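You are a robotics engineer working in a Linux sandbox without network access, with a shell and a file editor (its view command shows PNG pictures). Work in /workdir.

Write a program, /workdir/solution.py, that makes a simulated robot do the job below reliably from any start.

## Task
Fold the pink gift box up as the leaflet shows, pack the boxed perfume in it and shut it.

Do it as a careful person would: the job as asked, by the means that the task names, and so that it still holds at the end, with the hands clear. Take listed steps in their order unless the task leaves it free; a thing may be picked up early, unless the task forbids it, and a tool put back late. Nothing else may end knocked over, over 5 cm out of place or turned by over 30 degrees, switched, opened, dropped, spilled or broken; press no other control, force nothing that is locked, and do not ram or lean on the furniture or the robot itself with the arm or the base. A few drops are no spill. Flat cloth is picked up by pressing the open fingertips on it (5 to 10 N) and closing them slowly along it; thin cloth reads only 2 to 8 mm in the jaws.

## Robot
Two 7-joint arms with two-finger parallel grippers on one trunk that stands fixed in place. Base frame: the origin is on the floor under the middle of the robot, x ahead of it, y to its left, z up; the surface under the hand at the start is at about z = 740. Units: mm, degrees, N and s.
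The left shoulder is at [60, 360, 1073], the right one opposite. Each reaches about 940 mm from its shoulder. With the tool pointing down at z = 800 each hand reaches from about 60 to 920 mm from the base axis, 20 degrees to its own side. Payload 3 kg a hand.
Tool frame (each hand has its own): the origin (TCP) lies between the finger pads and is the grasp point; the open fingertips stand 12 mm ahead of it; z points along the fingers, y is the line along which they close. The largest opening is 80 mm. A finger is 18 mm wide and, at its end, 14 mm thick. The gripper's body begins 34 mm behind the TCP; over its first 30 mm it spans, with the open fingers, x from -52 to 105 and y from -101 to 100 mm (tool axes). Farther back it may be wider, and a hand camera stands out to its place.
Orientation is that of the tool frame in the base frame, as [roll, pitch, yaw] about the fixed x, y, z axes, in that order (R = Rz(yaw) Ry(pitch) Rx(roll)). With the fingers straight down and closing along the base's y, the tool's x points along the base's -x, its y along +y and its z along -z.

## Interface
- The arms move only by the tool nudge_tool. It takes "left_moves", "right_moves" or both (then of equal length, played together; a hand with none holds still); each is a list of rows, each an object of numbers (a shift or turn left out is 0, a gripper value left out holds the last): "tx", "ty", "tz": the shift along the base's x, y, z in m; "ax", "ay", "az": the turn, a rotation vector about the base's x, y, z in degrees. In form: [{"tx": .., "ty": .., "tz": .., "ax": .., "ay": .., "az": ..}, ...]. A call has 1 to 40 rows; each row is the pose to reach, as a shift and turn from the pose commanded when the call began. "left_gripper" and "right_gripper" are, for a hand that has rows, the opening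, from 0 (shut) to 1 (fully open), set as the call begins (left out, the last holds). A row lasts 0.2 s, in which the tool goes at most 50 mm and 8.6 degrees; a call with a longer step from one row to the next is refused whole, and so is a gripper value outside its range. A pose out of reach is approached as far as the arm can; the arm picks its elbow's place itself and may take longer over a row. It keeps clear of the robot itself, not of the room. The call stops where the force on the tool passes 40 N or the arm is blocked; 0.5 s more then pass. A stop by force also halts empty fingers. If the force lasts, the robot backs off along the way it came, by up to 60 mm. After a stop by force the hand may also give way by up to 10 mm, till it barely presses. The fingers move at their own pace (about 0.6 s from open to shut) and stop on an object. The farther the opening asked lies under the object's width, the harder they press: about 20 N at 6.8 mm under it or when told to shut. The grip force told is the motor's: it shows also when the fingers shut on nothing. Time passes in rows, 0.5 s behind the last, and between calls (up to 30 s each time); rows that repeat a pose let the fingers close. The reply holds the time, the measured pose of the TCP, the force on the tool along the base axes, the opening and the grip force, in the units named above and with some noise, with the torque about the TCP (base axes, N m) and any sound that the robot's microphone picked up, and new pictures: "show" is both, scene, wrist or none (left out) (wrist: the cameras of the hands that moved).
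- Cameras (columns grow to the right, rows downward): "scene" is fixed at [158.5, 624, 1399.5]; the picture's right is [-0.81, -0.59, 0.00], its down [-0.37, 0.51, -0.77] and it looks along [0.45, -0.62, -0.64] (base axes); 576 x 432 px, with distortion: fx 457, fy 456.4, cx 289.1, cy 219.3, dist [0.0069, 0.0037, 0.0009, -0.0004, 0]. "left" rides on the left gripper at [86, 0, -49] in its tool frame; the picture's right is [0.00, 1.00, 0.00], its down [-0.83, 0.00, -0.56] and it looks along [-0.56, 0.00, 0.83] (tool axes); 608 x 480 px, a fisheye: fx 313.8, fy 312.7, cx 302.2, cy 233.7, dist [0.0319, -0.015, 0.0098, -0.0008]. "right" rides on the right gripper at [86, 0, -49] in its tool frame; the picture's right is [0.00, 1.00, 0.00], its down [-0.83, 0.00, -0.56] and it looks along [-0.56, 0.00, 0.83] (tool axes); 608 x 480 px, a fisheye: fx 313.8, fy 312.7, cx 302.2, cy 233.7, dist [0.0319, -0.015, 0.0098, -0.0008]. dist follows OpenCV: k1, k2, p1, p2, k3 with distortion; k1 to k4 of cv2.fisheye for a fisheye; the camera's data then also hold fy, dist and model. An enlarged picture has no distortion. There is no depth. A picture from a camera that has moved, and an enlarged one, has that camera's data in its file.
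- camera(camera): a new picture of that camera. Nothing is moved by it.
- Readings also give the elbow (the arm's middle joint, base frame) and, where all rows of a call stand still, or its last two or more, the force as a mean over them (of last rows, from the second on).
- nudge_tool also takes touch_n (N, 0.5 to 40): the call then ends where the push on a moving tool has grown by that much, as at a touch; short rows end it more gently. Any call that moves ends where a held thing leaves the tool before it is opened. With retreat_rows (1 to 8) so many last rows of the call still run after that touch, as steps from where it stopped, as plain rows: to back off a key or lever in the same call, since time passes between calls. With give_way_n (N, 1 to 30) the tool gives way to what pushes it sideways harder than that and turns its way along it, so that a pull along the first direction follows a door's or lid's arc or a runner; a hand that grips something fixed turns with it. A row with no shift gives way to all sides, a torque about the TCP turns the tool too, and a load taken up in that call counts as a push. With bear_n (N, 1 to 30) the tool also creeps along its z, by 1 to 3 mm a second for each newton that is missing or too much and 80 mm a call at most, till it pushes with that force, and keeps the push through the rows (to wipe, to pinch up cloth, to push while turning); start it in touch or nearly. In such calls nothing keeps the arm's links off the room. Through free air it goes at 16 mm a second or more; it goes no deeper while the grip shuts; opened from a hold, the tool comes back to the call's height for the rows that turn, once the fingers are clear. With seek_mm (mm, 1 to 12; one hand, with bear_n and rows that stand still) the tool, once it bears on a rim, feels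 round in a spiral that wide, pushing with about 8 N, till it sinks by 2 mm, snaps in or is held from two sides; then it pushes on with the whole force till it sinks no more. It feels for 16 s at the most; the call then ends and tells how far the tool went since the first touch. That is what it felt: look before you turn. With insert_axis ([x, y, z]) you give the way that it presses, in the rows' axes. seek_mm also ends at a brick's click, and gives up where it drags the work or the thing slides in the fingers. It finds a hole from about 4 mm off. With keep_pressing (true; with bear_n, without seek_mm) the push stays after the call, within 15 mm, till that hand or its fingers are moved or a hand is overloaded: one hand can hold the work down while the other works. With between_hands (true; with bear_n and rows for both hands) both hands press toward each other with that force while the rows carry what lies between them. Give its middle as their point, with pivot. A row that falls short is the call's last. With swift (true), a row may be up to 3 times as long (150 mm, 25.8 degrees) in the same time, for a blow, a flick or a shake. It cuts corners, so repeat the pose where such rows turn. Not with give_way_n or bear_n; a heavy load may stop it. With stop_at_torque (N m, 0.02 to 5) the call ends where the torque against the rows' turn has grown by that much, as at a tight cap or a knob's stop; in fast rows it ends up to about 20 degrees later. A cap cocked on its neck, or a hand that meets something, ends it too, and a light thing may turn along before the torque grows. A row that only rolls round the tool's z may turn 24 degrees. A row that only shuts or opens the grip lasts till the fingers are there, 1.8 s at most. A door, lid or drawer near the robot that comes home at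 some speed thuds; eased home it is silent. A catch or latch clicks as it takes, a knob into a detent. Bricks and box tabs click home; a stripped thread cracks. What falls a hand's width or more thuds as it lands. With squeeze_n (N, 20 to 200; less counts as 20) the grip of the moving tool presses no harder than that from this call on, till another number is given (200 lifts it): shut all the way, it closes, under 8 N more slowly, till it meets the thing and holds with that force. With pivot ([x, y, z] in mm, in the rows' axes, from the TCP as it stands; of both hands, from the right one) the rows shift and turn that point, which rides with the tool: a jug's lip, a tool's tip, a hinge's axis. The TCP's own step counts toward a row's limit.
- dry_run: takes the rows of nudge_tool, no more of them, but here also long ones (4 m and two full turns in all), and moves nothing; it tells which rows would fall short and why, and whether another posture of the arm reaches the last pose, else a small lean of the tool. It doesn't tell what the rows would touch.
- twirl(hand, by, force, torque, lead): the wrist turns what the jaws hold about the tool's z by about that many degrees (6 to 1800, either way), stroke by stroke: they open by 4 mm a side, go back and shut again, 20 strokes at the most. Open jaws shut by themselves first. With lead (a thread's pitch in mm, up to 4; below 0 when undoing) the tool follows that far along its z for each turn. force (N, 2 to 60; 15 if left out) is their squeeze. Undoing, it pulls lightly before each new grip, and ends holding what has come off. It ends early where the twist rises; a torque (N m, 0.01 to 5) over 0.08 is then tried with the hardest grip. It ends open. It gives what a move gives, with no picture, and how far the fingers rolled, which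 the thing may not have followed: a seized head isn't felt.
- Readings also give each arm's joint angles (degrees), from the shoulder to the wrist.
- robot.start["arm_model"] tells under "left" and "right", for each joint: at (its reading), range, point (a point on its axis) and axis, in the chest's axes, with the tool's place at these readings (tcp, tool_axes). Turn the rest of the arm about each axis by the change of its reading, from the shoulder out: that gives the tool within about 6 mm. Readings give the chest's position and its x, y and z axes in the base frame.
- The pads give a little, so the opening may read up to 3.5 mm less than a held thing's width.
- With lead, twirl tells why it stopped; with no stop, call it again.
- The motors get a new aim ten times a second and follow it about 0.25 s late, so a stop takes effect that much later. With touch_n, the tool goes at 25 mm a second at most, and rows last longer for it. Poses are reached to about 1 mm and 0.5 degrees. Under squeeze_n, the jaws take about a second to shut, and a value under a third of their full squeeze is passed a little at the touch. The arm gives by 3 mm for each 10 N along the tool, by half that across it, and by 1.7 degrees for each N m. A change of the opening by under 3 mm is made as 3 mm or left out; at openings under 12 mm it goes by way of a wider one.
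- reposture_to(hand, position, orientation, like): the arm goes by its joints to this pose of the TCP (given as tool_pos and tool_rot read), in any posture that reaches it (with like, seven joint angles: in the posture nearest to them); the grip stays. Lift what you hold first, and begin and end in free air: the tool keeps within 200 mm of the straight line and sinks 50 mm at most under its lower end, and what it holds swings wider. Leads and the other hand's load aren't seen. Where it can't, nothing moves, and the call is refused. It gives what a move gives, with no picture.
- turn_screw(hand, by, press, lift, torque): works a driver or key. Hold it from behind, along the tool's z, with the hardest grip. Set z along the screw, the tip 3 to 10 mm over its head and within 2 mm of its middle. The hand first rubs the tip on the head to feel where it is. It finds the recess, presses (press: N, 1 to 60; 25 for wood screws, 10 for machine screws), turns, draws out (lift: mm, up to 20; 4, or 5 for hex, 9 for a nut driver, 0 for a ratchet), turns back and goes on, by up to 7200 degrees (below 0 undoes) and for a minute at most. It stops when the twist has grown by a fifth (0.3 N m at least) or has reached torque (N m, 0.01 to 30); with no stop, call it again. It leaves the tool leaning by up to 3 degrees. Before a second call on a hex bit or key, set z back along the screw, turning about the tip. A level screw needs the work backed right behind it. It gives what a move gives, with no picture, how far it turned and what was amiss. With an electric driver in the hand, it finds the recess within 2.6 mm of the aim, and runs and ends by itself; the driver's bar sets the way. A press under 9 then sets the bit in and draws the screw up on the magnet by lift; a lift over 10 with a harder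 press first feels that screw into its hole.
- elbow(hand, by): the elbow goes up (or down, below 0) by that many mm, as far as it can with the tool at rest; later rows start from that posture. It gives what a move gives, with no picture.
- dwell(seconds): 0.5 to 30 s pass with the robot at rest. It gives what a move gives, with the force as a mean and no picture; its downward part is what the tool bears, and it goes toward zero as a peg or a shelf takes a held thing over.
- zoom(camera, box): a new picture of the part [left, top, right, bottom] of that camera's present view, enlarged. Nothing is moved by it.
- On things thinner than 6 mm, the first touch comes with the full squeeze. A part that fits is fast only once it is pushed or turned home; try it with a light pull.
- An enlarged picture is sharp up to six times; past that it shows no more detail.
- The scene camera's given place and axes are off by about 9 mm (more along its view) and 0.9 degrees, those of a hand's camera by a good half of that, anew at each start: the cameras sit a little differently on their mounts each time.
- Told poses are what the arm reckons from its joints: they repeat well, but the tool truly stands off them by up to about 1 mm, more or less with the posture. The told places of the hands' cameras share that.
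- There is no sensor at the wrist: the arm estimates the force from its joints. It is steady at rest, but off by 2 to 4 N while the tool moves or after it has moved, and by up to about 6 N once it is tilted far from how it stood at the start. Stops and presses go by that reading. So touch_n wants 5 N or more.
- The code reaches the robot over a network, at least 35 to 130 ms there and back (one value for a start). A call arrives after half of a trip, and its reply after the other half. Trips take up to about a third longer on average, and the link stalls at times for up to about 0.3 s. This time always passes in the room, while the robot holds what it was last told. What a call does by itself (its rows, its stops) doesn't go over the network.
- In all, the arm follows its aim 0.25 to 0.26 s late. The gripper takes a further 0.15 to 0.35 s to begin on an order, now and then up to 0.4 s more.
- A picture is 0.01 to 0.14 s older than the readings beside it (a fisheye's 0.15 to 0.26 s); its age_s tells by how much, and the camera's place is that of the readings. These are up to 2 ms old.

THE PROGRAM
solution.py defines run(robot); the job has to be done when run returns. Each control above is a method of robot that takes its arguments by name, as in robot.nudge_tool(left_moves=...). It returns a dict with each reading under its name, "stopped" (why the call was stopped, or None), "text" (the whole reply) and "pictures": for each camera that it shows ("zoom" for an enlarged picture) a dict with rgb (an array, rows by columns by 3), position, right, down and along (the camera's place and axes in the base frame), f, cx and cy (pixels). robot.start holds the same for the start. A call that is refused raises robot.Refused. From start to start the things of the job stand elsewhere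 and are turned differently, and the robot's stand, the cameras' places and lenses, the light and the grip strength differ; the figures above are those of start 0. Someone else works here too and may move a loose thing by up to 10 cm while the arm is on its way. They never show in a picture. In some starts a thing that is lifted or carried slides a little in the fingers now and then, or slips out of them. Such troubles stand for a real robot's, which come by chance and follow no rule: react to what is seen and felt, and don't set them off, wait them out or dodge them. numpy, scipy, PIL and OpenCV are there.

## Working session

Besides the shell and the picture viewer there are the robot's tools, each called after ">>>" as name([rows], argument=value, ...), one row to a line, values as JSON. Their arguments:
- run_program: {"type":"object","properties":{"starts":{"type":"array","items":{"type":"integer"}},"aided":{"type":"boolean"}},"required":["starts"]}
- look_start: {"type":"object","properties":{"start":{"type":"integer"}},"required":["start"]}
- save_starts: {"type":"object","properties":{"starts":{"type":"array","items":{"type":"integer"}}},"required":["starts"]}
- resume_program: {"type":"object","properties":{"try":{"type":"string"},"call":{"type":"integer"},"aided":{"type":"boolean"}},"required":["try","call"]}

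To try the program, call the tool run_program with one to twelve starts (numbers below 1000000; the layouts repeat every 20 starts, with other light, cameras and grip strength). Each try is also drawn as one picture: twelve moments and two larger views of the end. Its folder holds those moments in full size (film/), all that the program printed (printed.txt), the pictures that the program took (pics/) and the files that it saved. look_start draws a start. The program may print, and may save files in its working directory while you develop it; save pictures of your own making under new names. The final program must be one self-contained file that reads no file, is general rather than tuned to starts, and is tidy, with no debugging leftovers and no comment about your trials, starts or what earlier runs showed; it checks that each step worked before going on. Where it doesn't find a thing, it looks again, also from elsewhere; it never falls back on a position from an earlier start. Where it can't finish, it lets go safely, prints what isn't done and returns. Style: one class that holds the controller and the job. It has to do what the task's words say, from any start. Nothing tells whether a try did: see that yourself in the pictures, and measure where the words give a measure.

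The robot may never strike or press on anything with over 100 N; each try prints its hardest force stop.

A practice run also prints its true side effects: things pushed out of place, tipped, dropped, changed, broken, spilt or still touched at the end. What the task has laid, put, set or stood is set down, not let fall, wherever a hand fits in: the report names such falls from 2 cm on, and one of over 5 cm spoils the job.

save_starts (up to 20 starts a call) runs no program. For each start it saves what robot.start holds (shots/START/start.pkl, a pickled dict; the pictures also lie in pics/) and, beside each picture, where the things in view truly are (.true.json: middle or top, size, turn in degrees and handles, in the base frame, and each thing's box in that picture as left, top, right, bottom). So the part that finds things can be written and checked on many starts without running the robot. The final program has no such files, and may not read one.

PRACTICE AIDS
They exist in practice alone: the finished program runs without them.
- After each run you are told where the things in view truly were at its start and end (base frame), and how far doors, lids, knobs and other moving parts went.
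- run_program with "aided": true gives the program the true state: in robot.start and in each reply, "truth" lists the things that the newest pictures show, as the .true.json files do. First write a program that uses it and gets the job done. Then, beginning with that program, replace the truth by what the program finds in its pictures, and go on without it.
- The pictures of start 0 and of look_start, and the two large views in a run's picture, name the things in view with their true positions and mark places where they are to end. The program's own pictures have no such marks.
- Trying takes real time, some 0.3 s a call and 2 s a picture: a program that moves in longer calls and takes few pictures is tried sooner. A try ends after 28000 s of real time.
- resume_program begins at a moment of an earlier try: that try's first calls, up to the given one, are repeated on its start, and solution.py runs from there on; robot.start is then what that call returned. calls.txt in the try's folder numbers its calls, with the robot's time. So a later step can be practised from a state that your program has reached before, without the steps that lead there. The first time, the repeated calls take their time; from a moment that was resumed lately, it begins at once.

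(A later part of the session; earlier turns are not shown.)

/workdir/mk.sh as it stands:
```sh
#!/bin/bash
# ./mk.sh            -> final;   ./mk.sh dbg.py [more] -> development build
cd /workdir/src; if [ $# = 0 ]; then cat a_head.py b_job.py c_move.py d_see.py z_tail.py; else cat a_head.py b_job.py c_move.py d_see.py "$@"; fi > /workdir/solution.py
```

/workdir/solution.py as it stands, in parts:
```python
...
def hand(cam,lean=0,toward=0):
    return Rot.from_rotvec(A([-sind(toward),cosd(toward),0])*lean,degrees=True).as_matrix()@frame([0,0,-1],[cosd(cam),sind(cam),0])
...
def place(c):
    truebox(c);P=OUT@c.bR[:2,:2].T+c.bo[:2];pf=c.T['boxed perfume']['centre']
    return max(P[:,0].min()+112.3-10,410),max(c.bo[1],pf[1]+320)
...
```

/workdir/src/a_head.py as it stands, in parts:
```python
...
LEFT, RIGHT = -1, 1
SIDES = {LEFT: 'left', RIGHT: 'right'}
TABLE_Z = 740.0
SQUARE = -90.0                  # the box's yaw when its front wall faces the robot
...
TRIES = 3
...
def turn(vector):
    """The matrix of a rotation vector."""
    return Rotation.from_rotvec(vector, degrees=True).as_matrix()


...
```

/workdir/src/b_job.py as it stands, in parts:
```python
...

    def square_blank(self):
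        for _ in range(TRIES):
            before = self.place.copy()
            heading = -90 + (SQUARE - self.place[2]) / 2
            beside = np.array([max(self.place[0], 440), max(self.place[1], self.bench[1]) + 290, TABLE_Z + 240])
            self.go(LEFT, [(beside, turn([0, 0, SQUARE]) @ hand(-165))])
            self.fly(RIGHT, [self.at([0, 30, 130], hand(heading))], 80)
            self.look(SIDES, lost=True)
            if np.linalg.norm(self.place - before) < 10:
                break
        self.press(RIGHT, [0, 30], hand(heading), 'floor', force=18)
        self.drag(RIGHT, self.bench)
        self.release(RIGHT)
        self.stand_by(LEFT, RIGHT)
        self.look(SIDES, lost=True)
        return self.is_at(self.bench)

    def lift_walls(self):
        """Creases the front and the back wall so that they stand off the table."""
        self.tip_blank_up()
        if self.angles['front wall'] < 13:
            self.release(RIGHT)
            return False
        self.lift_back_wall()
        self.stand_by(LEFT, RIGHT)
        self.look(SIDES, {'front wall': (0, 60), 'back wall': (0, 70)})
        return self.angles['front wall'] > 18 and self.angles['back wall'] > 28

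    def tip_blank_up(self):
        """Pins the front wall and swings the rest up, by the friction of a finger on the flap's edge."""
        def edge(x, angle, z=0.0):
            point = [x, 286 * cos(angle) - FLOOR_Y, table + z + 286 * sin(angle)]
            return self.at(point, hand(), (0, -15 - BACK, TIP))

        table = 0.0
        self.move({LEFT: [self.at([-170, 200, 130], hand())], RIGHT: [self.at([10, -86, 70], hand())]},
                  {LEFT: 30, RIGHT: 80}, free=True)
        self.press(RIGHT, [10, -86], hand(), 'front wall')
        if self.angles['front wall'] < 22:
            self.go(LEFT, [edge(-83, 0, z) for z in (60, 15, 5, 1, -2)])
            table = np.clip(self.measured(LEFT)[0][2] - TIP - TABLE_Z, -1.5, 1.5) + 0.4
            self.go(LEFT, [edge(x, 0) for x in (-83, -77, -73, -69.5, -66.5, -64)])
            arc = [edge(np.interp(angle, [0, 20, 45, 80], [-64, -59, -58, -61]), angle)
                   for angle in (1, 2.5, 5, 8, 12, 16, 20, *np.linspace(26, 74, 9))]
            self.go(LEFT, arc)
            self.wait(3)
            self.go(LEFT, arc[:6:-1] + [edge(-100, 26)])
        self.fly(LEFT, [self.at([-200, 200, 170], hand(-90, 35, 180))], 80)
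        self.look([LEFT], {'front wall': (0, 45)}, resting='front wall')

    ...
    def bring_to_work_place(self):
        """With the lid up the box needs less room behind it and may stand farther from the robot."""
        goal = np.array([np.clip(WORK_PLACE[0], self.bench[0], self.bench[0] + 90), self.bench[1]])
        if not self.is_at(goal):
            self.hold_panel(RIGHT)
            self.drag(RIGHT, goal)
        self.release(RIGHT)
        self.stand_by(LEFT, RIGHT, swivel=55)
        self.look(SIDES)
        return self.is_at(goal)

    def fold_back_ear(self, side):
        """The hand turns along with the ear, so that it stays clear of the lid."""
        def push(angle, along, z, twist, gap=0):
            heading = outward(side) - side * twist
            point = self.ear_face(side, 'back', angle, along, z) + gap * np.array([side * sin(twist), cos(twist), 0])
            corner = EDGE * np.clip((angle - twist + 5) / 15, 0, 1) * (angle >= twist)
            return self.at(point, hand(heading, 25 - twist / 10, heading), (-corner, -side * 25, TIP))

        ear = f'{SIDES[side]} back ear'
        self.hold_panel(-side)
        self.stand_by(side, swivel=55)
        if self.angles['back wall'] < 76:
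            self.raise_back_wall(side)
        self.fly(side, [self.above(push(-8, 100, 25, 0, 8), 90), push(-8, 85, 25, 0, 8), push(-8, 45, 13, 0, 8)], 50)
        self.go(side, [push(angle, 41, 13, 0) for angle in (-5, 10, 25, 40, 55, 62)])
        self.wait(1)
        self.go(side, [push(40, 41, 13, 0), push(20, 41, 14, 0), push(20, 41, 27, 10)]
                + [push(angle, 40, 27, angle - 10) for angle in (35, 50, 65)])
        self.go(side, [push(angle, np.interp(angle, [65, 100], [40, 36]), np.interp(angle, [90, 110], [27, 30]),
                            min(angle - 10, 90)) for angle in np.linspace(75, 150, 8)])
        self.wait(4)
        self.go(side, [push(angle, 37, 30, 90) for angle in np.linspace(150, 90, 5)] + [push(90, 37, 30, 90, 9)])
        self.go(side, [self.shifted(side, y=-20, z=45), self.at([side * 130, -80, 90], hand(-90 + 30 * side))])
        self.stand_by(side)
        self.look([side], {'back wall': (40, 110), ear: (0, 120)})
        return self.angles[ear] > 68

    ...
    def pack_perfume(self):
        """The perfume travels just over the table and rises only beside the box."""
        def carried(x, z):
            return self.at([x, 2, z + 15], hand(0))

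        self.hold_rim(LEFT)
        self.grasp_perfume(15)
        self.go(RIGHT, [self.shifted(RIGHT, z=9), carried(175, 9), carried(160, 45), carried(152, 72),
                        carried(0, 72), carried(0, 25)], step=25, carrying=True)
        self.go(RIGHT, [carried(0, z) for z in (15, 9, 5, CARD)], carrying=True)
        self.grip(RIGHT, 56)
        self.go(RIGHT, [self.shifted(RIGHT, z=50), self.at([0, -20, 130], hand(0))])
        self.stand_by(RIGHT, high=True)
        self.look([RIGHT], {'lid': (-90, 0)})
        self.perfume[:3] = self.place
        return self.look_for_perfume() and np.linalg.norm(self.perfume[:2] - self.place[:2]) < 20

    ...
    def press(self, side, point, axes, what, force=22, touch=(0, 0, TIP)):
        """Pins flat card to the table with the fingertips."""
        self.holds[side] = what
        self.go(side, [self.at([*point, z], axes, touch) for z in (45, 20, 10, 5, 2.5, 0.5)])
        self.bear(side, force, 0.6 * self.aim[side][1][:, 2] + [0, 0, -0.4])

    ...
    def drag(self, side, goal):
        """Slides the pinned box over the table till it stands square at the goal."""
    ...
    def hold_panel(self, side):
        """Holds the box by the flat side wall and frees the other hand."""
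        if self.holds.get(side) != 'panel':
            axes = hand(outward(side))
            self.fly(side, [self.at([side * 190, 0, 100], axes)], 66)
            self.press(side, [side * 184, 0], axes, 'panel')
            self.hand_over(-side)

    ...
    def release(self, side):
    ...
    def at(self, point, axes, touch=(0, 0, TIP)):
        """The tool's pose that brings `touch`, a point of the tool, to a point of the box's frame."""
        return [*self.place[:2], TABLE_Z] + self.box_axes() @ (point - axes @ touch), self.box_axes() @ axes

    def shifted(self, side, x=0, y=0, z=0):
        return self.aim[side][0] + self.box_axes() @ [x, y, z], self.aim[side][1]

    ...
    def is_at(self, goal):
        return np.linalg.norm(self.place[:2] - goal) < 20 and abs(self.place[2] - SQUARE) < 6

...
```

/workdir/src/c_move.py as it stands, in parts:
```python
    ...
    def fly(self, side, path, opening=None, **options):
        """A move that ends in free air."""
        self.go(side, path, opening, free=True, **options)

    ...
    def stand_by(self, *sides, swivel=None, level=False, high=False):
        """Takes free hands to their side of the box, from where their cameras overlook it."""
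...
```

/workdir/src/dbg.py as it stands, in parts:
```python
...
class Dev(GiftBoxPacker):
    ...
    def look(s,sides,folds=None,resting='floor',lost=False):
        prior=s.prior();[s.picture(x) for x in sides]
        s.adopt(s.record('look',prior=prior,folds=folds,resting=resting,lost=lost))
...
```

```bash
cd /workdir && cat src/c_move.py src/d_see.py src/z_tail.py src/dbg.py
```

```text
    # ------------------------------------------------------------------ moving the arms

    def measured(self, side):
        angles = self.reading[f'{SIDES[side]}_tool_rot']
        return (np.array(self.reading[f'{SIDES[side]}_tool_pos'], float),
                Rotation.from_euler('xyz', angles, degrees=True).as_matrix())

    def opening(self, side):
        return self.reading[f'{SIDES[side]}_opening']

    def wait(self, seconds):
        self.reading = self.robot.dwell(seconds=seconds)

    def go(self, side, path, opening=None, **options):
        self.move({side: path}, {} if opening is None else {side: opening}, **options)

    def fly(self, side, path, opening=None, **options):
        """A move that ends in free air."""
        self.go(side, path, opening, free=True, **options)

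    def grip(self, side, opening, rows=4, **options):
        self.go(side, [self.aim[side]] * rows, opening, **options)

    def move(self, paths, openings=None, step=40, turn_step=8, free=False, check=True, carrying=False, **options):
        """Takes the hands through their poses together."""
        rows = self.subdivide(paths, step, turn_step)
        for first in range(0, len(rows), 20):
            batch = rows[first:first + 20]
            arguments = {f'{SIDES[side]}_gripper': float(value) / 80 for side, value in (openings or {}).items()}
            for side in paths:
                position, axes = self.aim[side]
                arguments[f'{SIDES[side]}_moves'] = [
                    dict(zip(('tx', 'ty', 'tz', 'ax', 'ay', 'az'),
                             np.r_[(row[side][0] - position) / 1000, turn_between(axes, row[side][1])].tolist()))
                    for row in batch]
            self.reading = self.robot.nudge_tool(**arguments, **options)
            self.aim.update(batch[-1])
            stopped = self.reading['stopped']
            if stopped or 'bear_n' in options:
                self.aim.update({side: self.measured(side) for side in paths})
            if stopped and (carrying or 'left the tool' not in stopped):
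                raise InterruptedError(stopped)
        for side in paths:
            short = np.linalg.norm(self.measured(side)[0] - self.aim[side][0]) > 16
            if free or short:
                self.aim[side] = self.measured(side)
            if check and short:
                raise InterruptedError(f'the {SIDES[side]} hand fell short')

    def subdivide(self, paths, step, turn_step):
        rows, last = [], {side: self.aim[side] for side in paths}
        for index in range(max(map(len, paths.values()))):
            goal = {side: path[min(index, len(path) - 1)] for side, path in paths.items()}
            ways = {side: (goal[side][0] - last[side][0], turn_between(last[side][1], goal[side][1])) for side in paths}
            count = int(max(max(np.linalg.norm(shift) / step, np.linalg.norm(spin) / turn_step)
                            for shift, spin in ways.values()) - 1e-6) + 1
            rows += [{side: (last[side][0] + shift * part, turn(spin * part) @ last[side][1])
                      for side, (shift, spin) in ways.items()} for part in np.arange(1, count + 1) / count]
            last = goal
        return rows

    def stand_by(self, *sides, swivel=None, level=False, high=False):
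        """Takes free hands to their side of the box, from where their cameras overlook it."""
        paths = {}
        for side in sides:
            pose = (self.at([side * 240, 0, 200], self.level(side)) if level else
                    self.at([side * (90 if high else 200), -20, 220], hand(-90 + 65 * side)))
            position, axes = self.aim[side] = self.measured(side)
            if level != (axes[2, 2] > -0.35):
                self.swing(side, pose, 10 if level else swivel or 40)
            elif swivel and abs(self.arm(side, self.reading[f'{SIDES[side]}_joint angles'])[3] - swivel) > 20:
                self.fly(side, [pose])
                self.swing(side, pose, swivel)
            elif np.linalg.norm(position - pose[0]) > 15 or np.linalg.norm(turn_between(axes, pose[1])) > 8:
                paths[side] = [pose, pose]
        if paths:
            self.move(paths, dict.fromkeys(paths, 80), free=True)

    def swing(self, side, pose, swivel):
        """Goes to a pose by the joints, in the roomiest posture whose elbow is swung out that far."""
        low, high = np.transpose(self.robot.start['arm_model'][SIDES[side]]['range'])

        def room(joints):
            miss = np.linalg.norm(self.arm(side, joints)[0] - pose[0])
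            return min(*(joints - low), *(high - joints), joints[5] - 5) - miss

        guesses = [[-10, 20 + swivel / 2, 10 + swivel, 125, roll, 60, 0] for roll in (-90, 0, 80)]
        joints = max((self.solve_arm(side, guess, pose, swivel) for guess in guesses), key=room)
        self.reading = self.robot.reposture_to(
            hand=SIDES[side], position=pose[0].tolist(), like=joints.tolist(),
            orientation=Rotation.from_matrix(pose[1]).as_euler('xyz', degrees=True).tolist())
        self.aim[side] = self.measured(side)
        if self.reading['stopped']:
            raise InterruptedError(self.reading['stopped'])

    def arm(self, side, joints):
        """The tool's position and axes, its Jacobian and the elbow's outward swivel at these joint angles."""
        model = self.robot.start['arm_model'][SIDES[side]]
        axes, shift, points, hinges = np.eye(3), np.array(self.robot.start['chest position']), [], []
        spins = turn(unit(model['axis']) * np.subtract(joints, model['at'])[:, None])
        for point, hinge, spin in zip(np.array(model['point']), unit(model['axis']), spins):
            points.append(axes @ point + shift)
            hinges.append(axes @ hinge)
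            axes, shift = axes @ spin, shift + axes @ (point - spin @ point)
        position = axes @ model['tcp'] + shift
        jacobian = np.vstack([np.cross(hinges, position - points).T / 300, np.transpose(hinges)])
        reach, elbow = unit(points[5] - points[1]), points[3] - points[1]
        across = unit(np.cross(reach, [0, 0, 1]))
        swivel = np.degrees(np.arctan2(side * elbow @ across, elbow @ np.cross(across, reach)))
        return position, axes @ np.transpose(model['tool_axes']), jacobian, swivel

    def solve_arm(self, side, guess, pose, swivel):
        joints = np.array(guess, float)
        for _ in range(30):
            position, axes, jacobian, now = self.arm(side, joints)
            error = np.r_[np.degrees((pose[0] - position) / 300), turn_between(axes, pose[1]), swivel - now]
            if np.linalg.norm(error) < 0.1:
                break
            jacobian = np.vstack([jacobian, [self.arm(side, joints + nudge)[3] - now for nudge in np.eye(7)]])
            change = jacobian.T @ np.linalg.solve(jacobian @ jacobian.T + 1e-4 * np.eye(7), error)
            joints += change * min(1, 17 / np.abs(change).max())
            if joints[5] < 0:
                joints[4:] = joints[4] + 180, -joints[5], joints[6] + 180
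        joints[[4, 6]] = (joints[[4, 6]] + [180, 225]) % 360 - [180, 225]
        return joints

    # ------------------------------------------------------------------ looking

    def survey(self):
        """Looks at the table from several sides, learns how the cameras sit and chooses where to work."""
        def views(x, y, *poses):
            paths = {side: [(np.array([x, y - side * out, TABLE_Z + z]),
                             turn([0, 0, SQUARE]) @ hand(-90 + side * twist, lean, 90))] * 2
                     for side, (out, z, twist, lean) in zip(SIDES, poses)}
            self.move(paths, dict.fromkeys(SIDES, 80), free=True)
            return [self.picture(side) for side in SIDES]

        pictures = views(470, 50, (200, 330, 10, 15), (200, 330, 0, 15))
        self.find_blank(pictures)
        x, y = np.clip(self.place[:2] + [30, 0], (450, 30), (580, 200))
        pictures += views(x, y, (200, 220, 85, 0), (200, 220, 85, 0))
        pictures += views(x - 20, y, (150, 150, 15, 0), (150, 150, 15, 0))
        return self.study(pictures)

    def look_again(self):
        free = [side for side in SIDES if side not in self.holds]
        for side in free:
            self.stand_by(side, level=self.aim[side][1][2, 2] > -0.35)
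        self.look(free, lost=True)

    def picture(self, side):
        self.reading = self.robot.camera(camera=SIDES[side])
        return dict(self.reading['pictures'][SIDES[side]], side=side)


def run(robot):
    GiftBoxPacker(robot).run()

import pickle, sys, inspect
SHORT={'front wall':'F','back wall':'B','lid':'LID','tuck flap':'TUCK','left front ear':'lfe','right front ear':'rfe','left back ear':'lbe','right back ear':'rbe','left outer wall':'lo','right outer wall':'ro','left wall top':'lt','right wall top':'rt','left inner wall':'li','right inner wall':'ri','left lid wing':'lw','right lid wing':'rw'}
def fm(v,n=0): return ','.join(f'{x+0:.{n}f}' for x in v)
def trueplace(now):
    M={'pink gift box':('centre',(0,0)),'front wall':('pivot',(0.15,-54)),'back wall':('pivot',(-0.1,54)),'left outer wall':('pivot',(-88.3,-0.3)),'right outer wall':('pivot',(88.25,0.05)),'inside':('top',(-0.1,3.9))}
    t=now.get('pink gift box',{}).get('tilt',0) or 0
    a=[(p[0],-54+(p[1]+54)*cos(t)) for n,(k,p) in M.items() if n in now];b=[now[n][k][:2] for n,(k,p) in M.items() if n in now]
    for n,p,par in (('left wall top',(-146.2,-0.5),'left outer wall'),('right wall top',(146.3,0.2),'right outer wall'),('lid',(-0.3,111.9),'back wall')):
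        if n in now and par in now and t<2: p0=np.array(M[par][1]);a.append(p0+(np.array(p)-p0)*cos(now[par]['now']));b.append(now[n]['pivot'][:2])
    if len(a)<3: return None
    a=np.array(a);b=np.array(b);a0=a-a.mean(0);b0=b-b.mean(0)
    y=np.degrees(np.arctan2((a0[:,0]*b0[:,1]-a0[:,1]*b0[:,0]).sum(),(a0*b0).sum()))
    return np.r_[b.mean(0)-turn([0,0,y])[:2,:2]@a.mean(0),y]
class Spy:
    """logs every call"""
    def __init__(s,robot): s.r=robot;s.start=robot.start;s.Refused=robot.Refused;s.n=0;s.T={};s.now={};s.f=open('log.txt','w');s.note(robot.start)
    def note(s,r):
        s.now={t['name'].replace('pink gift box ',''):t for t in r.get('truth') or []};s.T.update(s.now)
    def say(s,*a): print(*a,file=s.f,flush=True)
    def __getattr__(s,name):
        def call(**k):
            st=[f for f in inspect.stack(0)[1:8] if f.function not in('move','go','fly','grip','wait','call','picture','<listcomp>','<genexpr>','bear')]
            tag=f'{st[0].function}:{st[0].lineno}';s.n+=1
            if hasattr(s.r,'tag'): s.r.tag=(tag,'fly' in [f.function for f in inspect.stack(0)[1:5]] or st[0].function in('stand_by','swing'))
            r=getattr(s.r,name)(**k);s.note(r);c=s.c
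            if name=='camera': return r
            o=f'[{s.n}] {tag} t={r["clock"]:.0f}'
            for h in SIDES.values():
                if h+'_moves' in k or k.get('hand')==h or name=='dwell' or (LEFT if h=='left' else RIGHT) in c.holds:
                    B=c.box_axes().T;o+=f' {h[0].upper()}'
                    if h+'_moves' in k or name!='nudge_tool': o+=f" p={fm(B@(np.array(r[h+'_tool_pos'])-[*c.place[:2],740]))} o={r[h+'_opening']:.0f}"
                    o+=f" F={fm(B@r[h+'_wrist_force'])}"
            if name=='reposture_to': o+=f" q={fm(r[k['hand']+'_joint angles'])} asked={fm(k['like'])}"
            if 'bear_n' in k: o+=f" bear={k['bear_n']}"
            if r['stopped']: o+=' STOP '+r['stopped'].replace('the force on the tool passed its limit','').split('(the read')[0][:70]
            if r.get('heard'): o+=f" HEARD {r['heard']}"
            o+=' | '+' '.join(f'{v}={s.now[n]["now"]:.0f}' for n,v in SHORT.items() if n in s.now and abs(s.now[n]['now'])>2.5 and abs(s.now[n]['now']-90)>1.5)
            p=trueplace(s.now)
            if p is not None: o+=f' | d={fm(np.r_[c.box_axes()[:2,:2].T@(p-c.place)[:2],p[2]-c.place[2]])}'+(f" tilt={s.now['pink gift box']['tilt']}" if s.now.get('pink gift box',{}).get('tilt') else '')
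            s.say(o);return r
        return call
class Dev(GiftBoxPacker):
    TRUTH=True;STOP=None
    def __init__(s,robot):
        spy=Spy(robot);spy.c=s;super().__init__(spy);s.rec=[];s.shots=[];s.seen={}
    def attempt(s,step,again):
        name=getattr(step,'func',step).__name__+str(getattr(step,'args',''))
        if s.STOP and name.startswith(s.STOP): raise SystemExit
        s.stepname=name;s.robot.say('##',name,again);ok=super().attempt(step,again)
        s.robot.say('   q',*[f"{h[0]} {fm(s.reading[h+'_joint angles'])} sw={s.arm(sd,s.reading[h+'_joint angles'])[3]:.0f}" for sd,h in SIDES.items()],'place',fm(s.place))
        if not ok: print('FAILED',name,again,'call',s.robot.n);s.robot.say('## FAILED')
        return ok
    def picture(s,side):
        if hasattr(s.robot.r,'tag'): s.reading=s.robot.camera(camera=SIDES[side]);p={}
        else: p=super().picture(side)
        s.seen.update(s.robot.now)
        s.shots.append(dict(n=s.robot.n,side=side,reading={k:v for k,v in s.reading.items() if k not in('pictures','truth','text')}));return p
    def record(s,kind,**k):
        s.rec.append(dict(kind=kind,step=s.stepname,shots=s.shots,truth=s.seen,holds=dict(s.holds),**k));seen=s.seen;s.shots=[];s.seen={}
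        pickle.dump(s.rec,open('looks.pkl','wb'));return seen
    def prior(s): return dict(place=s.place.copy(),angles=dict(s.angles),perfume=None if s.perfume is None else s.perfume.copy(),mounts={k:v.copy() for k,v in s.mounts.items()})
    def adopt(s,seen):
        p=trueplace(seen)
        if p is not None: s.place=p
        s.angles.update({n:s.robot.T[n]['now'] for n in SHORT if n in s.robot.T})
    def trueperfume(s):
        t=s.robot.T['boxed perfume'];return np.array([*t['centre'][:2],t['yaw'],32.])
    def look(s,sides,folds=None,resting='floor',lost=False):
        prior=s.prior();[s.picture(x) for x in sides]
        s.adopt(s.record('look',prior=prior,folds=folds,resting=resting,lost=lost))
    def find_blank(s,pictures): s.adopt(s.seen)
    def study(s,pictures):
        s.adopt(s.record('survey',prior=s.prior()));s.perfume=s.trueperfume()
        P=np.vstack([v[3] for v in PANELS.values()])@s.box_axes()[:2,:2].T+s.place[:2]
        s.bench=np.array([max(P[:,0].min()+108,415),WORK_PLACE[1]]);s.parking=np.array([max(s.perfume[0]+10,460),s.bench[1]-365]);return True
    def look_for_perfume(s):
        prior=s.prior();s.picture(RIGHT);s.record('perfume',prior=prior);s.perfume=s.trueperfume();return True
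def run(robot):
    try: Dev(robot).run()
    except SystemExit: pass
```

```bash
cd /workdir && ls exp sim tools runs | head -120 && cat exp/e24.py | head -80
```

```text
exp:
e1.py
e10.py
e11.py
e12.py
e13.py
e14.py
e15.py
e16.py
e17.py
e18.py
e19.py
e2.py
e20.py
e21.py
e22.py
e23.py
e24.py
e25.py
e3.py
e4.py
e5.py
e6.py
e7.py
e8.py
e9.py
lib.py
s0.py
s1.py
s2.py
s3.py
s4.py
s5.py

runs:
002_start16
003_start0
004_start0
005_start0
006_start0
007_start0
008_start0
009_start0
009_start11
010_start0
011_start0
012_start0
013_start0
014_start0
015_start0
016_start0
017_start0
018_start0
019_start0
019_start15
019_start5
019_start7
020_start0
020_start5
020_start7
021_start0
022_start0
023_start0
024_start0
025_start0
026_start0
027_start0
028_start0
029_start0
030_start0
031_start0
032_start0
033_start0
034_start0
035_start0
036_start0
037_start0
037_start11

sim:
full.py
go.py
mock.py
model.py

tools:
comfort.py
geom_fit.py
mont.py
ortho.py
plan_all.py
poses.json
room.py
def run(robot):
    c=Ctl(robot)
    square(c,*place(c));far_lift(c)
    back_lift(c);joints(c)
    if min(angs(c)['F'],angs(c)['B'])<15: return
    side_press(c,1);front_fold(c);back_fold(c)
    if min(angs(c)["F"],angs(c)["B"])<70 or not c.robot.start["pictures"]: return
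    c.go(left=c.at([-150,60,300],hand(-90)),right=c.up(R_,40),tag=None,free=True)
    c.go(right=c.at([220,-30,200],hand(-90)),tag=None)
    swing(c,L,c.at([-200,0,260],hand(-150)));swing(c,R_,c.at([220,0,200],hand(-30)))
    side_press(c,1)
    ears(c,-1)
    side_press(c,-1);c.go(right=c.up(R_,40),tag=None,free=True)
    ears(c,1);joints(c)
    side_press(c,1);c.go(left=c.up(L,40),tag=None,free=True);raise_back(c,L)
    mv(c,L,c.at([-200,40,250],hand(-150)),tag=None)
    wall_hold(c,-1);c.go(right=c.up(R_,40),tag=None,free=True);side_lift(c,1);joints(c)
    side_roll(c,1)
    mv(c,R_,c.at([200,-20,150],hand(-60)),tag=None,free=True)
    wall_free(c,L);mv(c,L,c.at([-200,-20,150],hand(-130)),tag=None)
    wall_hold(c,1);side_lift(c,-1);side_roll(c,-1);joints(c)
    mv(c,L,c.at([-240,0,240],hand(-150)),tag=None,free=True)
    if min(angs(c)[k] for k in('lo','li'))<80: return
    wing(c,-1);rim_hold(c,-1);joints(c)
    wall_free(c,R_);mv(c,R_,[c.at([100,-110,110],hand(0,25,0)),c.at([240,-60,240],hand(0,10,0))],tag=None);truebox(c)
    wing(c,1);joints(c)
    posture(c,R_,c.at([220,40,300],hand(0)),25);c.SHORT={k:v for k,v in c.SHORT.items() if v in('B','LID','TUCK','lw','rw','lo')}
    flap(c,1);joints(c);truebox(c)
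    pack(c);joints(c);c.cam('right');truebox(c)
    close(c,1);joints(c);c.cam('right');c.cam('left')
```

```bash
cd /workdir && cat exp/s0.py | head -120; cat runs/037_start*/printed.txt | head -70
```

```text
def square(c,tx,ty):
    truebox(c);R=hand(-90)
    P=lambda s,z:c.at([s*178,0,z],R)
    c.go(left=c.travel(L,P(-1,60),100),right=c.travel(R_,P(1,60),100),gl=0,gr=0,tag=None)
    c.go(left=[P(-1,z) for z in (30,12,5,2,0)],right=[P(1,z) for z in (30,12,5,2,0)],tag=None)
    y0=np.degrees(np.arctan2(c.bR[1,0],c.bR[0,0]));o0=c.bo.copy();pl=[];pr=[]
    for t in np.linspace(0,1,7)[1:]:
        c.setbox(o0[0]+(tx-o0[0])*t,o0[1]+(ty-o0[1])*t,y0+(-90-y0)*t);pl.append(P(-1,0));pr.append(P(1,0))
    c.go(left=pl,right=pr,step=20,astep=5,tag='drag')
    c.go(left=c.up(L,40),right=c.up(R_,40),tag=None,free=True);truebox(c)
def hold(c,h,p,R,n=25,loc=(0,0,12),k=0.6):
    c.go(**{h:[c.at([p[0],p[1],z],R,loc) for z in (12,6,4,3)]},tag=None)
    ax=unit(k*c.cmd[h][1][:,2]+(1-k)*A([0,0,-1.]))
    c.go(**{h:[c.cmd[h]]*5},bear_n=n,insert_axis=[float(v) for v in ax],keep_pressing=True,tag='hold');truebox(c)
def front_hold(c):
    R=hand(-270,20,90)
    c.go(left=c.travel(L,c.at([-30,26,30],R),30),right=c.travel(R_,c.at([45,-135,40],hand(-90)),100),gl=80,gr=0,tag=None)
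    hold(c,L,[-30,26],R,loc=(6,0,12))
[3] drag t=6 L p=-177,0,15 e=0.8,0.1,3.1 F=1,-1,8 o=0 R p=178,1,15 e=0.1,1.2,2.9 F=2,2,7 o=0 |  | 516,155,742 -87 0
[7] hold t=13 R p=9,-85,15 e=0.0,0.0,0.0 F=6,-6,23 o=80 |  | 517,155,742 -87 0
[8] pre t=15 L p=-97,234,13 e=-3.6,1.9,0.7 F=-5,4,-1 o=29 |  | 517,154,742 -88 0
[9] lift t=19 L p=-92,25,286 e=-3.4,0.5,-1.1 F=-5,2,-1 o=29 | F=69 B=6 LID=2 TUCK=-5 lo=1 ro=2 | 485,150,793 -91 70
[10] dwell t=22 L p=-93,25,286 e=-3.5,0.2,-1.1 F=-6,2,-1 o=29 R p=9,-83,15 e=0.0,2.4,0.3 F=6,-2,23 o=80 | F=69 B=6 LID=2 TUCK=-5 lo=1 ro=2 | 485,150,793 -90 70
[11] off t=25 L p=-124,203,139 e=-0.7,0.1,0.7 F=0,0,0 o=30 | F=21 TUCK=1 lo=2 ro=2 | 517,150,761 -90 21
[12] under t=28 L p=-33,237,95 e=-0.6,-0.1,-0.7 F=-3,0,-3 o=80 | F=21 TUCK=1 lo=2 ro=2 | 517,150,761 -90 21
  OFF right [ -0.4  -0.8 -11.5] 0 
[13] free t=30 R p=10,-86,63 e=0.8,-0.4,-11.5 F=-1,-2,-1 o=80 | F=29 TUCK=1 lo=1 ro=1 | 514,151,753 -89 13
[16] hold t=34 R p=30,-18,19 e=0.0,0.0,0.0 F=1,-2,4 o=80 STOP stopped in row 3 (right hand): the force on the tool passed its limit at 40 N (the readings are from after the | F=29 B=9 LID=8 TUCK=1 lo=1 ro=1 | 515,151,745 -89 4
[17] lift t=36 L p=-33,30,217 e=-0.2,0.0,-1.2 F=-3,1,-2 o=80 | F=29 B=93 LID=9 TUCK=1 lo=1 ro=1 | 515,152,745 -89 4
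[18] dwell t=39 L p=-33,30,218 e=-0.1,0.1,-1.0 F=-3,1,-2 o=80 R p=26,-16,19 e=-0.4,-0.1,0.3 F=1,-2,5 o=80 | F=29 B=93 LID=8 TUCK=1 lo=1 ro=1 | 515,152,745 -89 4
[19] off t=42 L p=-125,218,140 e=-0.3,-0.0,-0.2 F=-2,-1,-1 o=80 | F=29 B=45 LID=1 TUCK=1 lo=1 ro=1 | 514,151,741 -88 0
[20] free t=43 R p=27,-15,76 e=0.0,0.6,-2.6 F=-0,-0,2 o=80 | F=29 B=45 LID=1 TUCK=1 lo=1 ro=1 | 514,151,741 -88 0
[514.1 151.4 -88.3]
   q l -31,48,31,93,44,61,-34 sw=23 r 53,36,-4,110,-20,24,64 sw=-3
[23] hold t=49 R p=184,-0,15 e=0.0,0.0,0.0 F=6,-10,24 o=66 | F=29 B=45 LID=1 TUCK=1 | 514,151,742 -88 0
[24] before t=52 L p=-72,56,124 e=0.0,0.0,0.0 F=-1,2,-1 o=50 STOP stopped in row 8 (right hand): the force on the tool passed its limit at 64 N (the readings are from after the | F=29 B=54 TUCK=1 lw=12 | 463,114,742 -72 0
[25] 90 t=56 L p=-1,-68,60 e=-6.3,-3.5,-1.2 F=-16,-10,4 o=55 | F=30 B=22 LID=3 rbe=-2 lw=59 | 407,-7,742 -41 0
[26] over t=58 L p=-6,-26,43 e=0.0,0.0,0.0 F=-2,1,1 o=66 STOP stopped in row 9 (left hand): the force on the tool passed its limit at 42 N (the readings are from after the  | F=30 B=10 LID=10 lbe=1 rbe=4 lw=57 | 412,9,742 -50 0
[27] dwell t=64 L p=-8,-26,43 e=-1.7,-0.2,-0.2 F=-6,0,2 o=57 R p=202,9,15 e=17.9,9.4,0.4 F=5,-1,1 o=68 | F=30 B=8 LID=13 lbe=1 rbe=5 lw=58 | 413,7,742 -50 0
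[28] off t=66 L p=5,-89,116 e=-0.0,0.1,0.2 F=-1,-1,0 o=55 | F=30 B=30 LID=10 rfe=1 lbe=1 rbe=1 ro=2 lw=38 | 402,-14,744 -41 2
[402.  -13.9 -40.8]
[29] behind t=69 L p=-9,242,129 e=0.7,0.4,0.5 F=-0,0,1 o=0 | F=30 B=22 LID=10 rfe=1 lbe=1 rbe=1 ro=1 lw=32 | 402,-14,741 -41 0
  OFF left [60.4 71.   7.7] 28 
[30] push t=71 L p=-11,112,204 e=-0.7,93.2,7.7 F=1,-0,-0 o=0 | F=30 B=19 LID=9 rfe=1 lbe=1 rbe=1 ro=1 lw=32 | 402,-14,741 -41 0
  OFF left [ 49.2  57.8 161.1] 32 
[31] down t=72 L p=-11,112,204 e=-0.6,75.9,161.1 F=1,-0,-0 o=0 | F=30 B=19 LID=9 rfe=1 lbe=1 rbe=1 ro=1 lw=32 | 402,-14,741 -41 0
  OFF left [ 54.9  64.5 171.2] 32 
[32] over t=73 L p=-11,112,204 e=-0.6,84.6,171.2 F=1,-0,-0 o=0 | F=30 B=19 LID=9 rfe=1 lbe=1 rbe=1 ro=1 lw=32 | 402,-14,741 -41 0
[33] dwell t=78 L p=-11,112,204 e=-0.6,84.6,171.2 F=1,-0,-0 o=0 R p=118,56,15 e=16.9,-5.9,0.5 F=1,-1,2 o=68 | F=30 B=19 LID=9 rfe=1 lbe=1 rbe=1 ro=1 lw=32 | 402,-14,741 -41 0
  OFF left [ 54.7  64.4 171.1] 32 
[34] off t=81 L p=-11,207,376 e=-0.7,84.5,171.1 F=2,-1,0 o=0 | F=30 B=19 LID=9 rfe=1 lbe=1 rbe=1 ro=1 lw=32 | 402,-14,741 -41 0
[402.3 -13.8 -40.6]
[3] drag t=7 L p=-178,0,15 e=0.5,0.2,3.3 F=1,-5,8 o=0 R p=178,2,16 e=0.1,2.1,3.6 F=-1,4,6 o=0 |  | 479,186,742 -88 0
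[7] hold t=13 R p=9,-85,15 e=0.0,0.0,0.0 F=6,-5,24 o=80 |  | 479,187,742 -88 0
[8] pre t=15 L p=-95,233,13 e=-2.0,1.4,0.5 F=-5,2,0 o=30 |  | 480,185,742 -89 0
[9] lift t=20 L p=-91,25,286 e=-2.3,-0.1,-1.2 F=-4,2,-2 o=29 | F=69 B=7 LID=2 TUCK=-5 rfe=1 lo=1 ro=2 | 448,181,793 -91 69
[10] dwell t=23 L p=-91,24,286 e=-2.1,-0.5,-1.0 F=-4,2,-2 o=29 R p=10,-82,16 e=0.2,3.0,0.6 F=8,-1,24 o=80 | F=69 B=7 LID=2 TUCK=-5 rfe=1 lo=1 ro=2 | 448,181,793 -91 69
[11] off t=25 L p=-123,203,138 e=0.3,-0.4,0.3 F=1,0,0 o=30 | F=18 B=-1 TUCK=1 rfe=1 lo=2 ro=3 | 481,181,759 -91 18
[12] under t=28 L p=-32,237,96 e=0.4,-0.0,0.3 F=-1,-0,-2 o=80 | F=18 B=-1 TUCK=1 rfe=1 lo=2 ro=3 | 481,181,759 -91 18
  OFF right [ -0.4  -0.7 -11.6] 0 
[13] free t=31 R p=10,-86,64 e=0.7,-0.4,-11.6 F=-1,0,-2 o=80 | F=29 B=-1 TUCK=1 rfe=1 lo=1 ro=1 | 477,181,754 -91 13
[16] hold t=35 R p=30,-17,17 e=0.0,0.0,0.0 F=7,-4,19 o=80 | F=29 B=13 LID=10 TUCK=1 rfe=1 lo=1 ro=1 | 478,181,741 -91 0
[17] lift t=37 L p=-33,29,219 e=-0.1,-0.5,0.1 F=-1,3,0 o=80 | F=29 B=96 LID=9 TUCK=2 rfe=1 lo=1 ro=1 | 479,182,741 -91 0
[18] dwell t=40 L p=-32,30,219 e=0.0,0.1,0.2 F=-1,2,1 o=80 R p=24,-14,17 e=-1.3,0.4,-0.1 F=5,-2,20 o=80 | F=29 B=96 LID=9 TUCK=2 rfe=1 lo=1 ro=1 | 479,182,741 -91 0
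[19] off t=43 L p=-125,219,141 e=-0.3,0.4,0.2 F=0,1,-1 o=80 | F=29 B=47 LID=1 TUCK=1 rfe=1 lo=1 ro=1 | 479,182,741 -91 0
  OFF right [-1.2 -0.5 -9.2] 0 
[20] free t=44 R p=26,-16,68 e=0.5,-1.2,-9.2 F=-1,-1,0 o=80 | F=29 B=47 LID=1 TUCK=1 rfe=1 lo=1 ro=1 | 478,182,741 -91 0
[478.1 181.6 -90.9]
   q l -33,43,29,99,45,63,-39 sw=19 r 58,37,-6,110,-20,25,70 sw=-3
[23] hold t=50 R p=184,-1,15 e=0.0,0.0,0.0 F=5,-6,24 o=66 | F=29 B=47 LID=1 TUCK=1 rfe=1 | 478,182,742 -91 0
[24] before t=52 L p=-99,160,134 e=0.0,0.0,0.0 F=1,1,1 o=50 STOP stopped in row 5 (right hand): the force on the tool passed its limit at 40 N (the readings are from after the | F=29 B=48 LID=1 TUCK=1 rfe=1 lw=2 | 480,182,742 -90 0
[25] 90 t=55 L p=-26,-64,49 e=0.0,0.0,0.0 F=0,-0,0 o=64 STOP stopped in row 8 (left hand): the force on the tool passed its limit at 46 N (the readings are from after the  | F=30 B=28 rfe=1 lw=9 | 381,42,742 -44 0
[26] over t=57 L p=-0,-22,40 e=-5.1,0.0,0.1 F=-9,-4,2 o=54 | F=30 B=10 LID=12 rfe=1 rbe=-1 ro=1 lw=54 | 393,23,743 -47 2
[27] dwell t=63 L p=0,-22,40 e=-4.7,0.2,-0.0 F=-8,-3,2 o=54 R p=200,5,17 e=15.5,5.9,2.2 F=4,1,4 o=66 | F=30 B=10 LID=11 rfe=1 rbe=-1 ro=1 lw=54 | 393,23,743 -47 2
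[28] off t=65 L p=3,-89,115 e=-2.0,-0.0,-0.4 F=-0,0,-0 o=53 | F=30 B=10 rfe=1 rbe=-1 ro=1 lw=29 | 390,13,744 -42 2
[390.2  12.9 -42. ]
[29] behind t=68 L p=-9,284,33 e=0.8,0.5,0.3 F=-1,-1,1 o=0 | F=30 B=9 rfe=1 ro=1 lw=29 | 390,13,743 -42 2
  OFF left [57.1 64.9  9.4] 28 
[30] push t=71 L p=-11,105,206 e=-0.9,86.4,9.4 F=-1,1,-0 o=0 | F=30 B=10 LID=13 TUCK=1 rfe=1 rbe=-1 ro=1 lw=29 | 389,1,744 -36 2
  OFF left [ 45.5  51.7 163. ] 32 
[31] down t=72 L p=-11,105,206 e=-0.7,68.9,163.0 F=-1,1,-0 o=0 | F=30 B=10 LID=13 TUCK=1 rfe=1 rbe=-1 ro=1 lw=29 | 389,1,744 -36 2
  OFF left [ 51.4  58.3 173.1] 32 
[32] over t=73 L p=-11,105,206 e=-0.8,77.7,173.1 F=-1,1,-0 o=0 | F=30 B=10 LID=13 TUCK=1 rfe=1 rbe=-1 ro=1 lw=29 | 389,1,744 -36 2
[33] dwell t=78 L p=-11,105,206 e=-0.7,77.6,173.1 F=-1,1,-0 o=0 R p=86,38,17 e=12.6,-6.8,1.8 F=-1,1,4 o=66 | F=30 B=10 LID=13 TUCK=1 rfe=1 rbe=-1 ro=1 lw=29 | 389,1,744 -36 2
  OFF left [ 51.5  58.1 173.7] 32 
[34] off t=81 L p=-11,200,378 e=-0.5,77.6,173.7 F=-1,-1,-0 o=0 | F=30 B=10 LID=13 TUCK=1 rfe=1 rbe=-1 ro=1 lw=29 | 389,1,744 -36 2
[388.9   0.7 -36.6]
```

```bash
cd /workdir && grep -n "def far_lift" -A28 exp/s*.py | cut -c1-260; cat /tmp/t3.py; sed -n 1,200p sim/full.py | cut -c1-220
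```

```text
exp/s5.py:1:def far_lift(c,y0=-54,top=74,hy=-86):
exp/s5.py-2-    R=hand(-90);r=232-y0
exp/s5.py-3-    P=lambda x,a:c.at([x,y0+r*cosd(a),0.6+r*sind(a)],R,(0,(13.5+15)*np.sign(R[0,1]),12))
exp/s5.py-4-    c.go(left=c.travel(L,P(-80,8),90),right=c.travel(R_,c.at([10,hy,30],R),70),gl=30,gr=80,tag=None,free=True)
exp/s5.py-5-    hold(c,R_,[10,hy],R,n=23)
exp/s5.py-6-    c.go(left=[P(-78,3),P(-77,0.6),P(-76,0),P(-72,0),P(-69,0),P(-66.5,0),P(-64.5,0)],tag='pre')
exp/s5.py-7-    X=lambda a:np.interp(a,[0,20,45,80],[-64,-59,-58,-61])
exp/s5.py-8-    c.go(left=[P(X(a),a) for a in (1,2.5,5,8,12,16,20,*np.linspace(25,top,11))],tag='lift');c.dwell(3)
exp/s5.py-9-    c.go(left=[P(X(a),a) for a in np.linspace(top,26,8)]+[P(-95,26)],tag='off',free=True)
exp/s5.py-10-def back_lift(c,top=100):
exp/s5.py-11-    R=hand(-90,60,180);RH=hand(-90,15,-90);E=lambda x,y,z:c.at([x,y,z],R,(8.7,40,-6.5))
exp/s5.py-12-    U=lambda a,x=-58:E(x,54+190*cosd(a),190*sind(a))
exp/s5.py-13-    c.go(left=[E(-175,228,110),E(-150,228,64),E(-58,228,64)],gl=80,tag='under')
exp/s5.py-14-    c.go(right=[c.up(R_,z) for z in (8,12,16,20,25,30,50,60)],tag='free',free=True)
exp/s5.py-15-    c.go(right=[c.at([30,-22,50],RH),c.at([30,-22,25],RH,(6,0,12))],tag=None);hold(c,R_,[30,-22],RH,n=20,loc=(6,0,12))
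exp/s5.py-16-    c.go(left=[U(a) for a in np.linspace(24,top,9)],tag='lift');c.dwell(2)
exp/s5.py-17-    c.go(left=[U(a) for a in np.linspace(top,35,6)]+[U(35,-150)],tag='off',free=True)
exp/s5.py-18-    c.go(right=c.up(R_,60),tag='free',free=True);print(truebox(c))
exp/s5.py-19-def front_fold(c,top=149):
exp/s5.py-20-    R=hand(-90);b0=angs(c)['F']
exp/s5.py-21-    def Q(b,dy=0):
exp/s5.py-22-        y,z=face(-54,b,58.3 if b<90 else 48);return c.at([5,y-dy,max(z-(10.3 if b<90 else 0),5)],R,(-8.7,0,12))
exp/s5.py-23-    p=Q(b0-5,10)
exp/s5.py-24-    mv(c,L,c.travel(L,(p[0]+A([0,0,40]),p[1]),90)+[p],50,tag='before',free=True)
exp/s5.py-25-    c.go(left=[Q(b) for b in np.linspace(b0-5,90,10)],tag='90');c.go(left=[Q(b) for b in np.linspace(96,top,9)],tag='over');c.dwell(5)
exp/s5.py-26-    c.go(left=[Q(b) for b in np.linspace(top,65,6)]+[(Q(65)[0]+A([0,0,60]),Q(65)[1])],tag='off',free=True);print(truebox(c))
import sys,os;sys.path.insert(0,'/workdir/sim')
from go import *
os.chdir('/tmp')
m=Mock(0,pose=(515,76,-89),mu_finger=0.6,lo=-130);m.armcheck=False
m.d.joint(m.m.body('perfume').jntadr[0]).qpos[1]=-0.35
g=code(*['src/'+f for f in('a_head.py','b_job.py','c_move.py','d_see.py','dbg.py')])
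c=g['Dev'](m);c.stepname='x';c.look([1]);c.stand_by(-1,1)
w=m.watch
def watch():
    w()
    if 'tip_blank_up:19' in m.tag[0]: print(m.tag[0],np.round(m.pose('left')[0]-[0,0,752],1),round(m.d.body('tuck flap').xpos[2]*1000-741.5,1),{k:v for k,v in m.contacts(0.2).items() if 'left tip' in k or 'left pad' in k},np.round(m.cforce('left'),1))
m.watch=watch
c.tip_blank_up()
import sys,os;sys.path.insert(0,'/workdir/sim')
from go import *
n=int(sys.argv[1]);os.makedirs(f'/tmp/mock{n}',exist_ok=True);os.chdir(f'/tmp/mock{n}')
m=Mock(n,mu_finger=0.6,lo=-130)
nt=m.nudge_tool
def nudge(**k):
    r=nt(**k)
    for h in('left','right'):
        a=m.angles()
        if k.get('bear_n',0)>25 and h+'_moves' in k and a[h+' outer wall']>85 and a[h+' wall top']+a[h+' inner wall']>165 and h not in done:
            m.lock(h);r['heard']='click';done.append(h)
            for w in (('front wall','back wall') if len(done)==2 else ('back wall',)): m.m.joint(w).range[:]=np.radians([88,90.5])
    return r
done=[];m.nudge_tool=nudge
g=code(*['src/'+f for f in('a_head.py','b_job.py','c_move.py','d_see.py','dbg.py')]);g['Dev'].STOP=sys.argv[2] if len(sys.argv)>2 else None
try: g['run'](m)
finally: pickle.dump((m.frames,m.arm),open('fr.pkl','wb'))
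```

```bash
cd /workdir && python - <<'E'
import re
p='src/b_job.py';s=open(p).read()
old=s[s.index("    def square_blank(self):"):s.index("    def lift_walls(self):")]
new='''    def square_blank(self):
        """Slides the blank to the bench. It is looked at from close by, since it may have been moved."""
        for _ in range(2 * TRIES):
            before = self.place.copy()
            axes = hand(-90 + (SQUARE - self.place[2]) / 2)
            beside = np.array([max(self.place[0], 440), max(self.place[1], self.bench[1]) + 290, TABLE_Z + 240])
            self.fly(LEFT, [(beside, turn([0, 0, SQUARE]) @ hand(-165))])
            self.fly(RIGHT, [self.at([0, 30, 130], axes)], 80)
            self.look(SIDES, lost=True)
            if self.is_at(self.bench):
                return True
            if np.linalg.norm(self.place[:2] - before[:2]) < 40:
                self.press(RIGHT, [0, 30], hand(-90 + (SQUARE - self.place[2]) / 2), 'floor', force=14)
                self.drag(RIGHT, self.bench)
                self.release(RIGHT)
        return False

'''
s=s.replace(old,new)
s=s.replace("""        if not self.is_at(goal):
            self.hold_panel(RIGHT)
            self.drag(RIGHT, goal)
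        self.release(RIGHT)
        self.stand_by(LEFT, RIGHT, swivel=55)
        self.look(SIDES)
        return self.is_at(goal)
""","""        for _ in range(TRIES):
            if not self.is_at(goal):
                self.hold_panel(RIGHT)
                self.drag(RIGHT, goal)
            self.release(RIGHT)
            self.stand_by(LEFT, RIGHT, swivel=55)
            self.look(SIDES, lost=True)
            if self.is_at(goal):
                return True
        return False
""")
s=s.replace("""[self.shifted(side, y=-20, z=45), self.at([side * 130, -80, 90], hand(-90 + 30 * side))]""","""[self.shifted(side, y=-20, z=45), self.shifted(side, y=-30, z=75),
                       self.at([side * 130, -80, 130], hand(-90 + 30 * side))]""")
s=s.replace("""        def carried(x, z):
            return self.at([x, 2, z + 15], hand(0))
""","""        def carried(x, z, y=2):
            return self.at([x, y, z + 15], hand(0))
""")
s=s.replace("""carried(175, 9), carried(160, 45), carried(152, 72),
                        carried(0, 72), carried(0, 25)]""","""carried(175, 9, -40), carried(160, 45, -40), carried(152, 72, -40),
                        carried(30, 72, -40), carried(0, 72), carried(0, 25)]""")
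s=s.replace("self.press(RIGHT, [10, -86], hand(), 'front wall')","self.press(RIGHT, [10, -86], hand(), 'front wall', force=24)")
open(p,'w').write(s)
E
./mk.sh dbg.py; python -c "import ast;ast.parse(open('solution.py').read())"; cat p.sh
```

```text
#!/bin/bash
d=$(ls -d /workdir/runs/* | tail -${1:-1} | head -1); echo $d; cut -c1-${2:-230} $d/printed.txt
```

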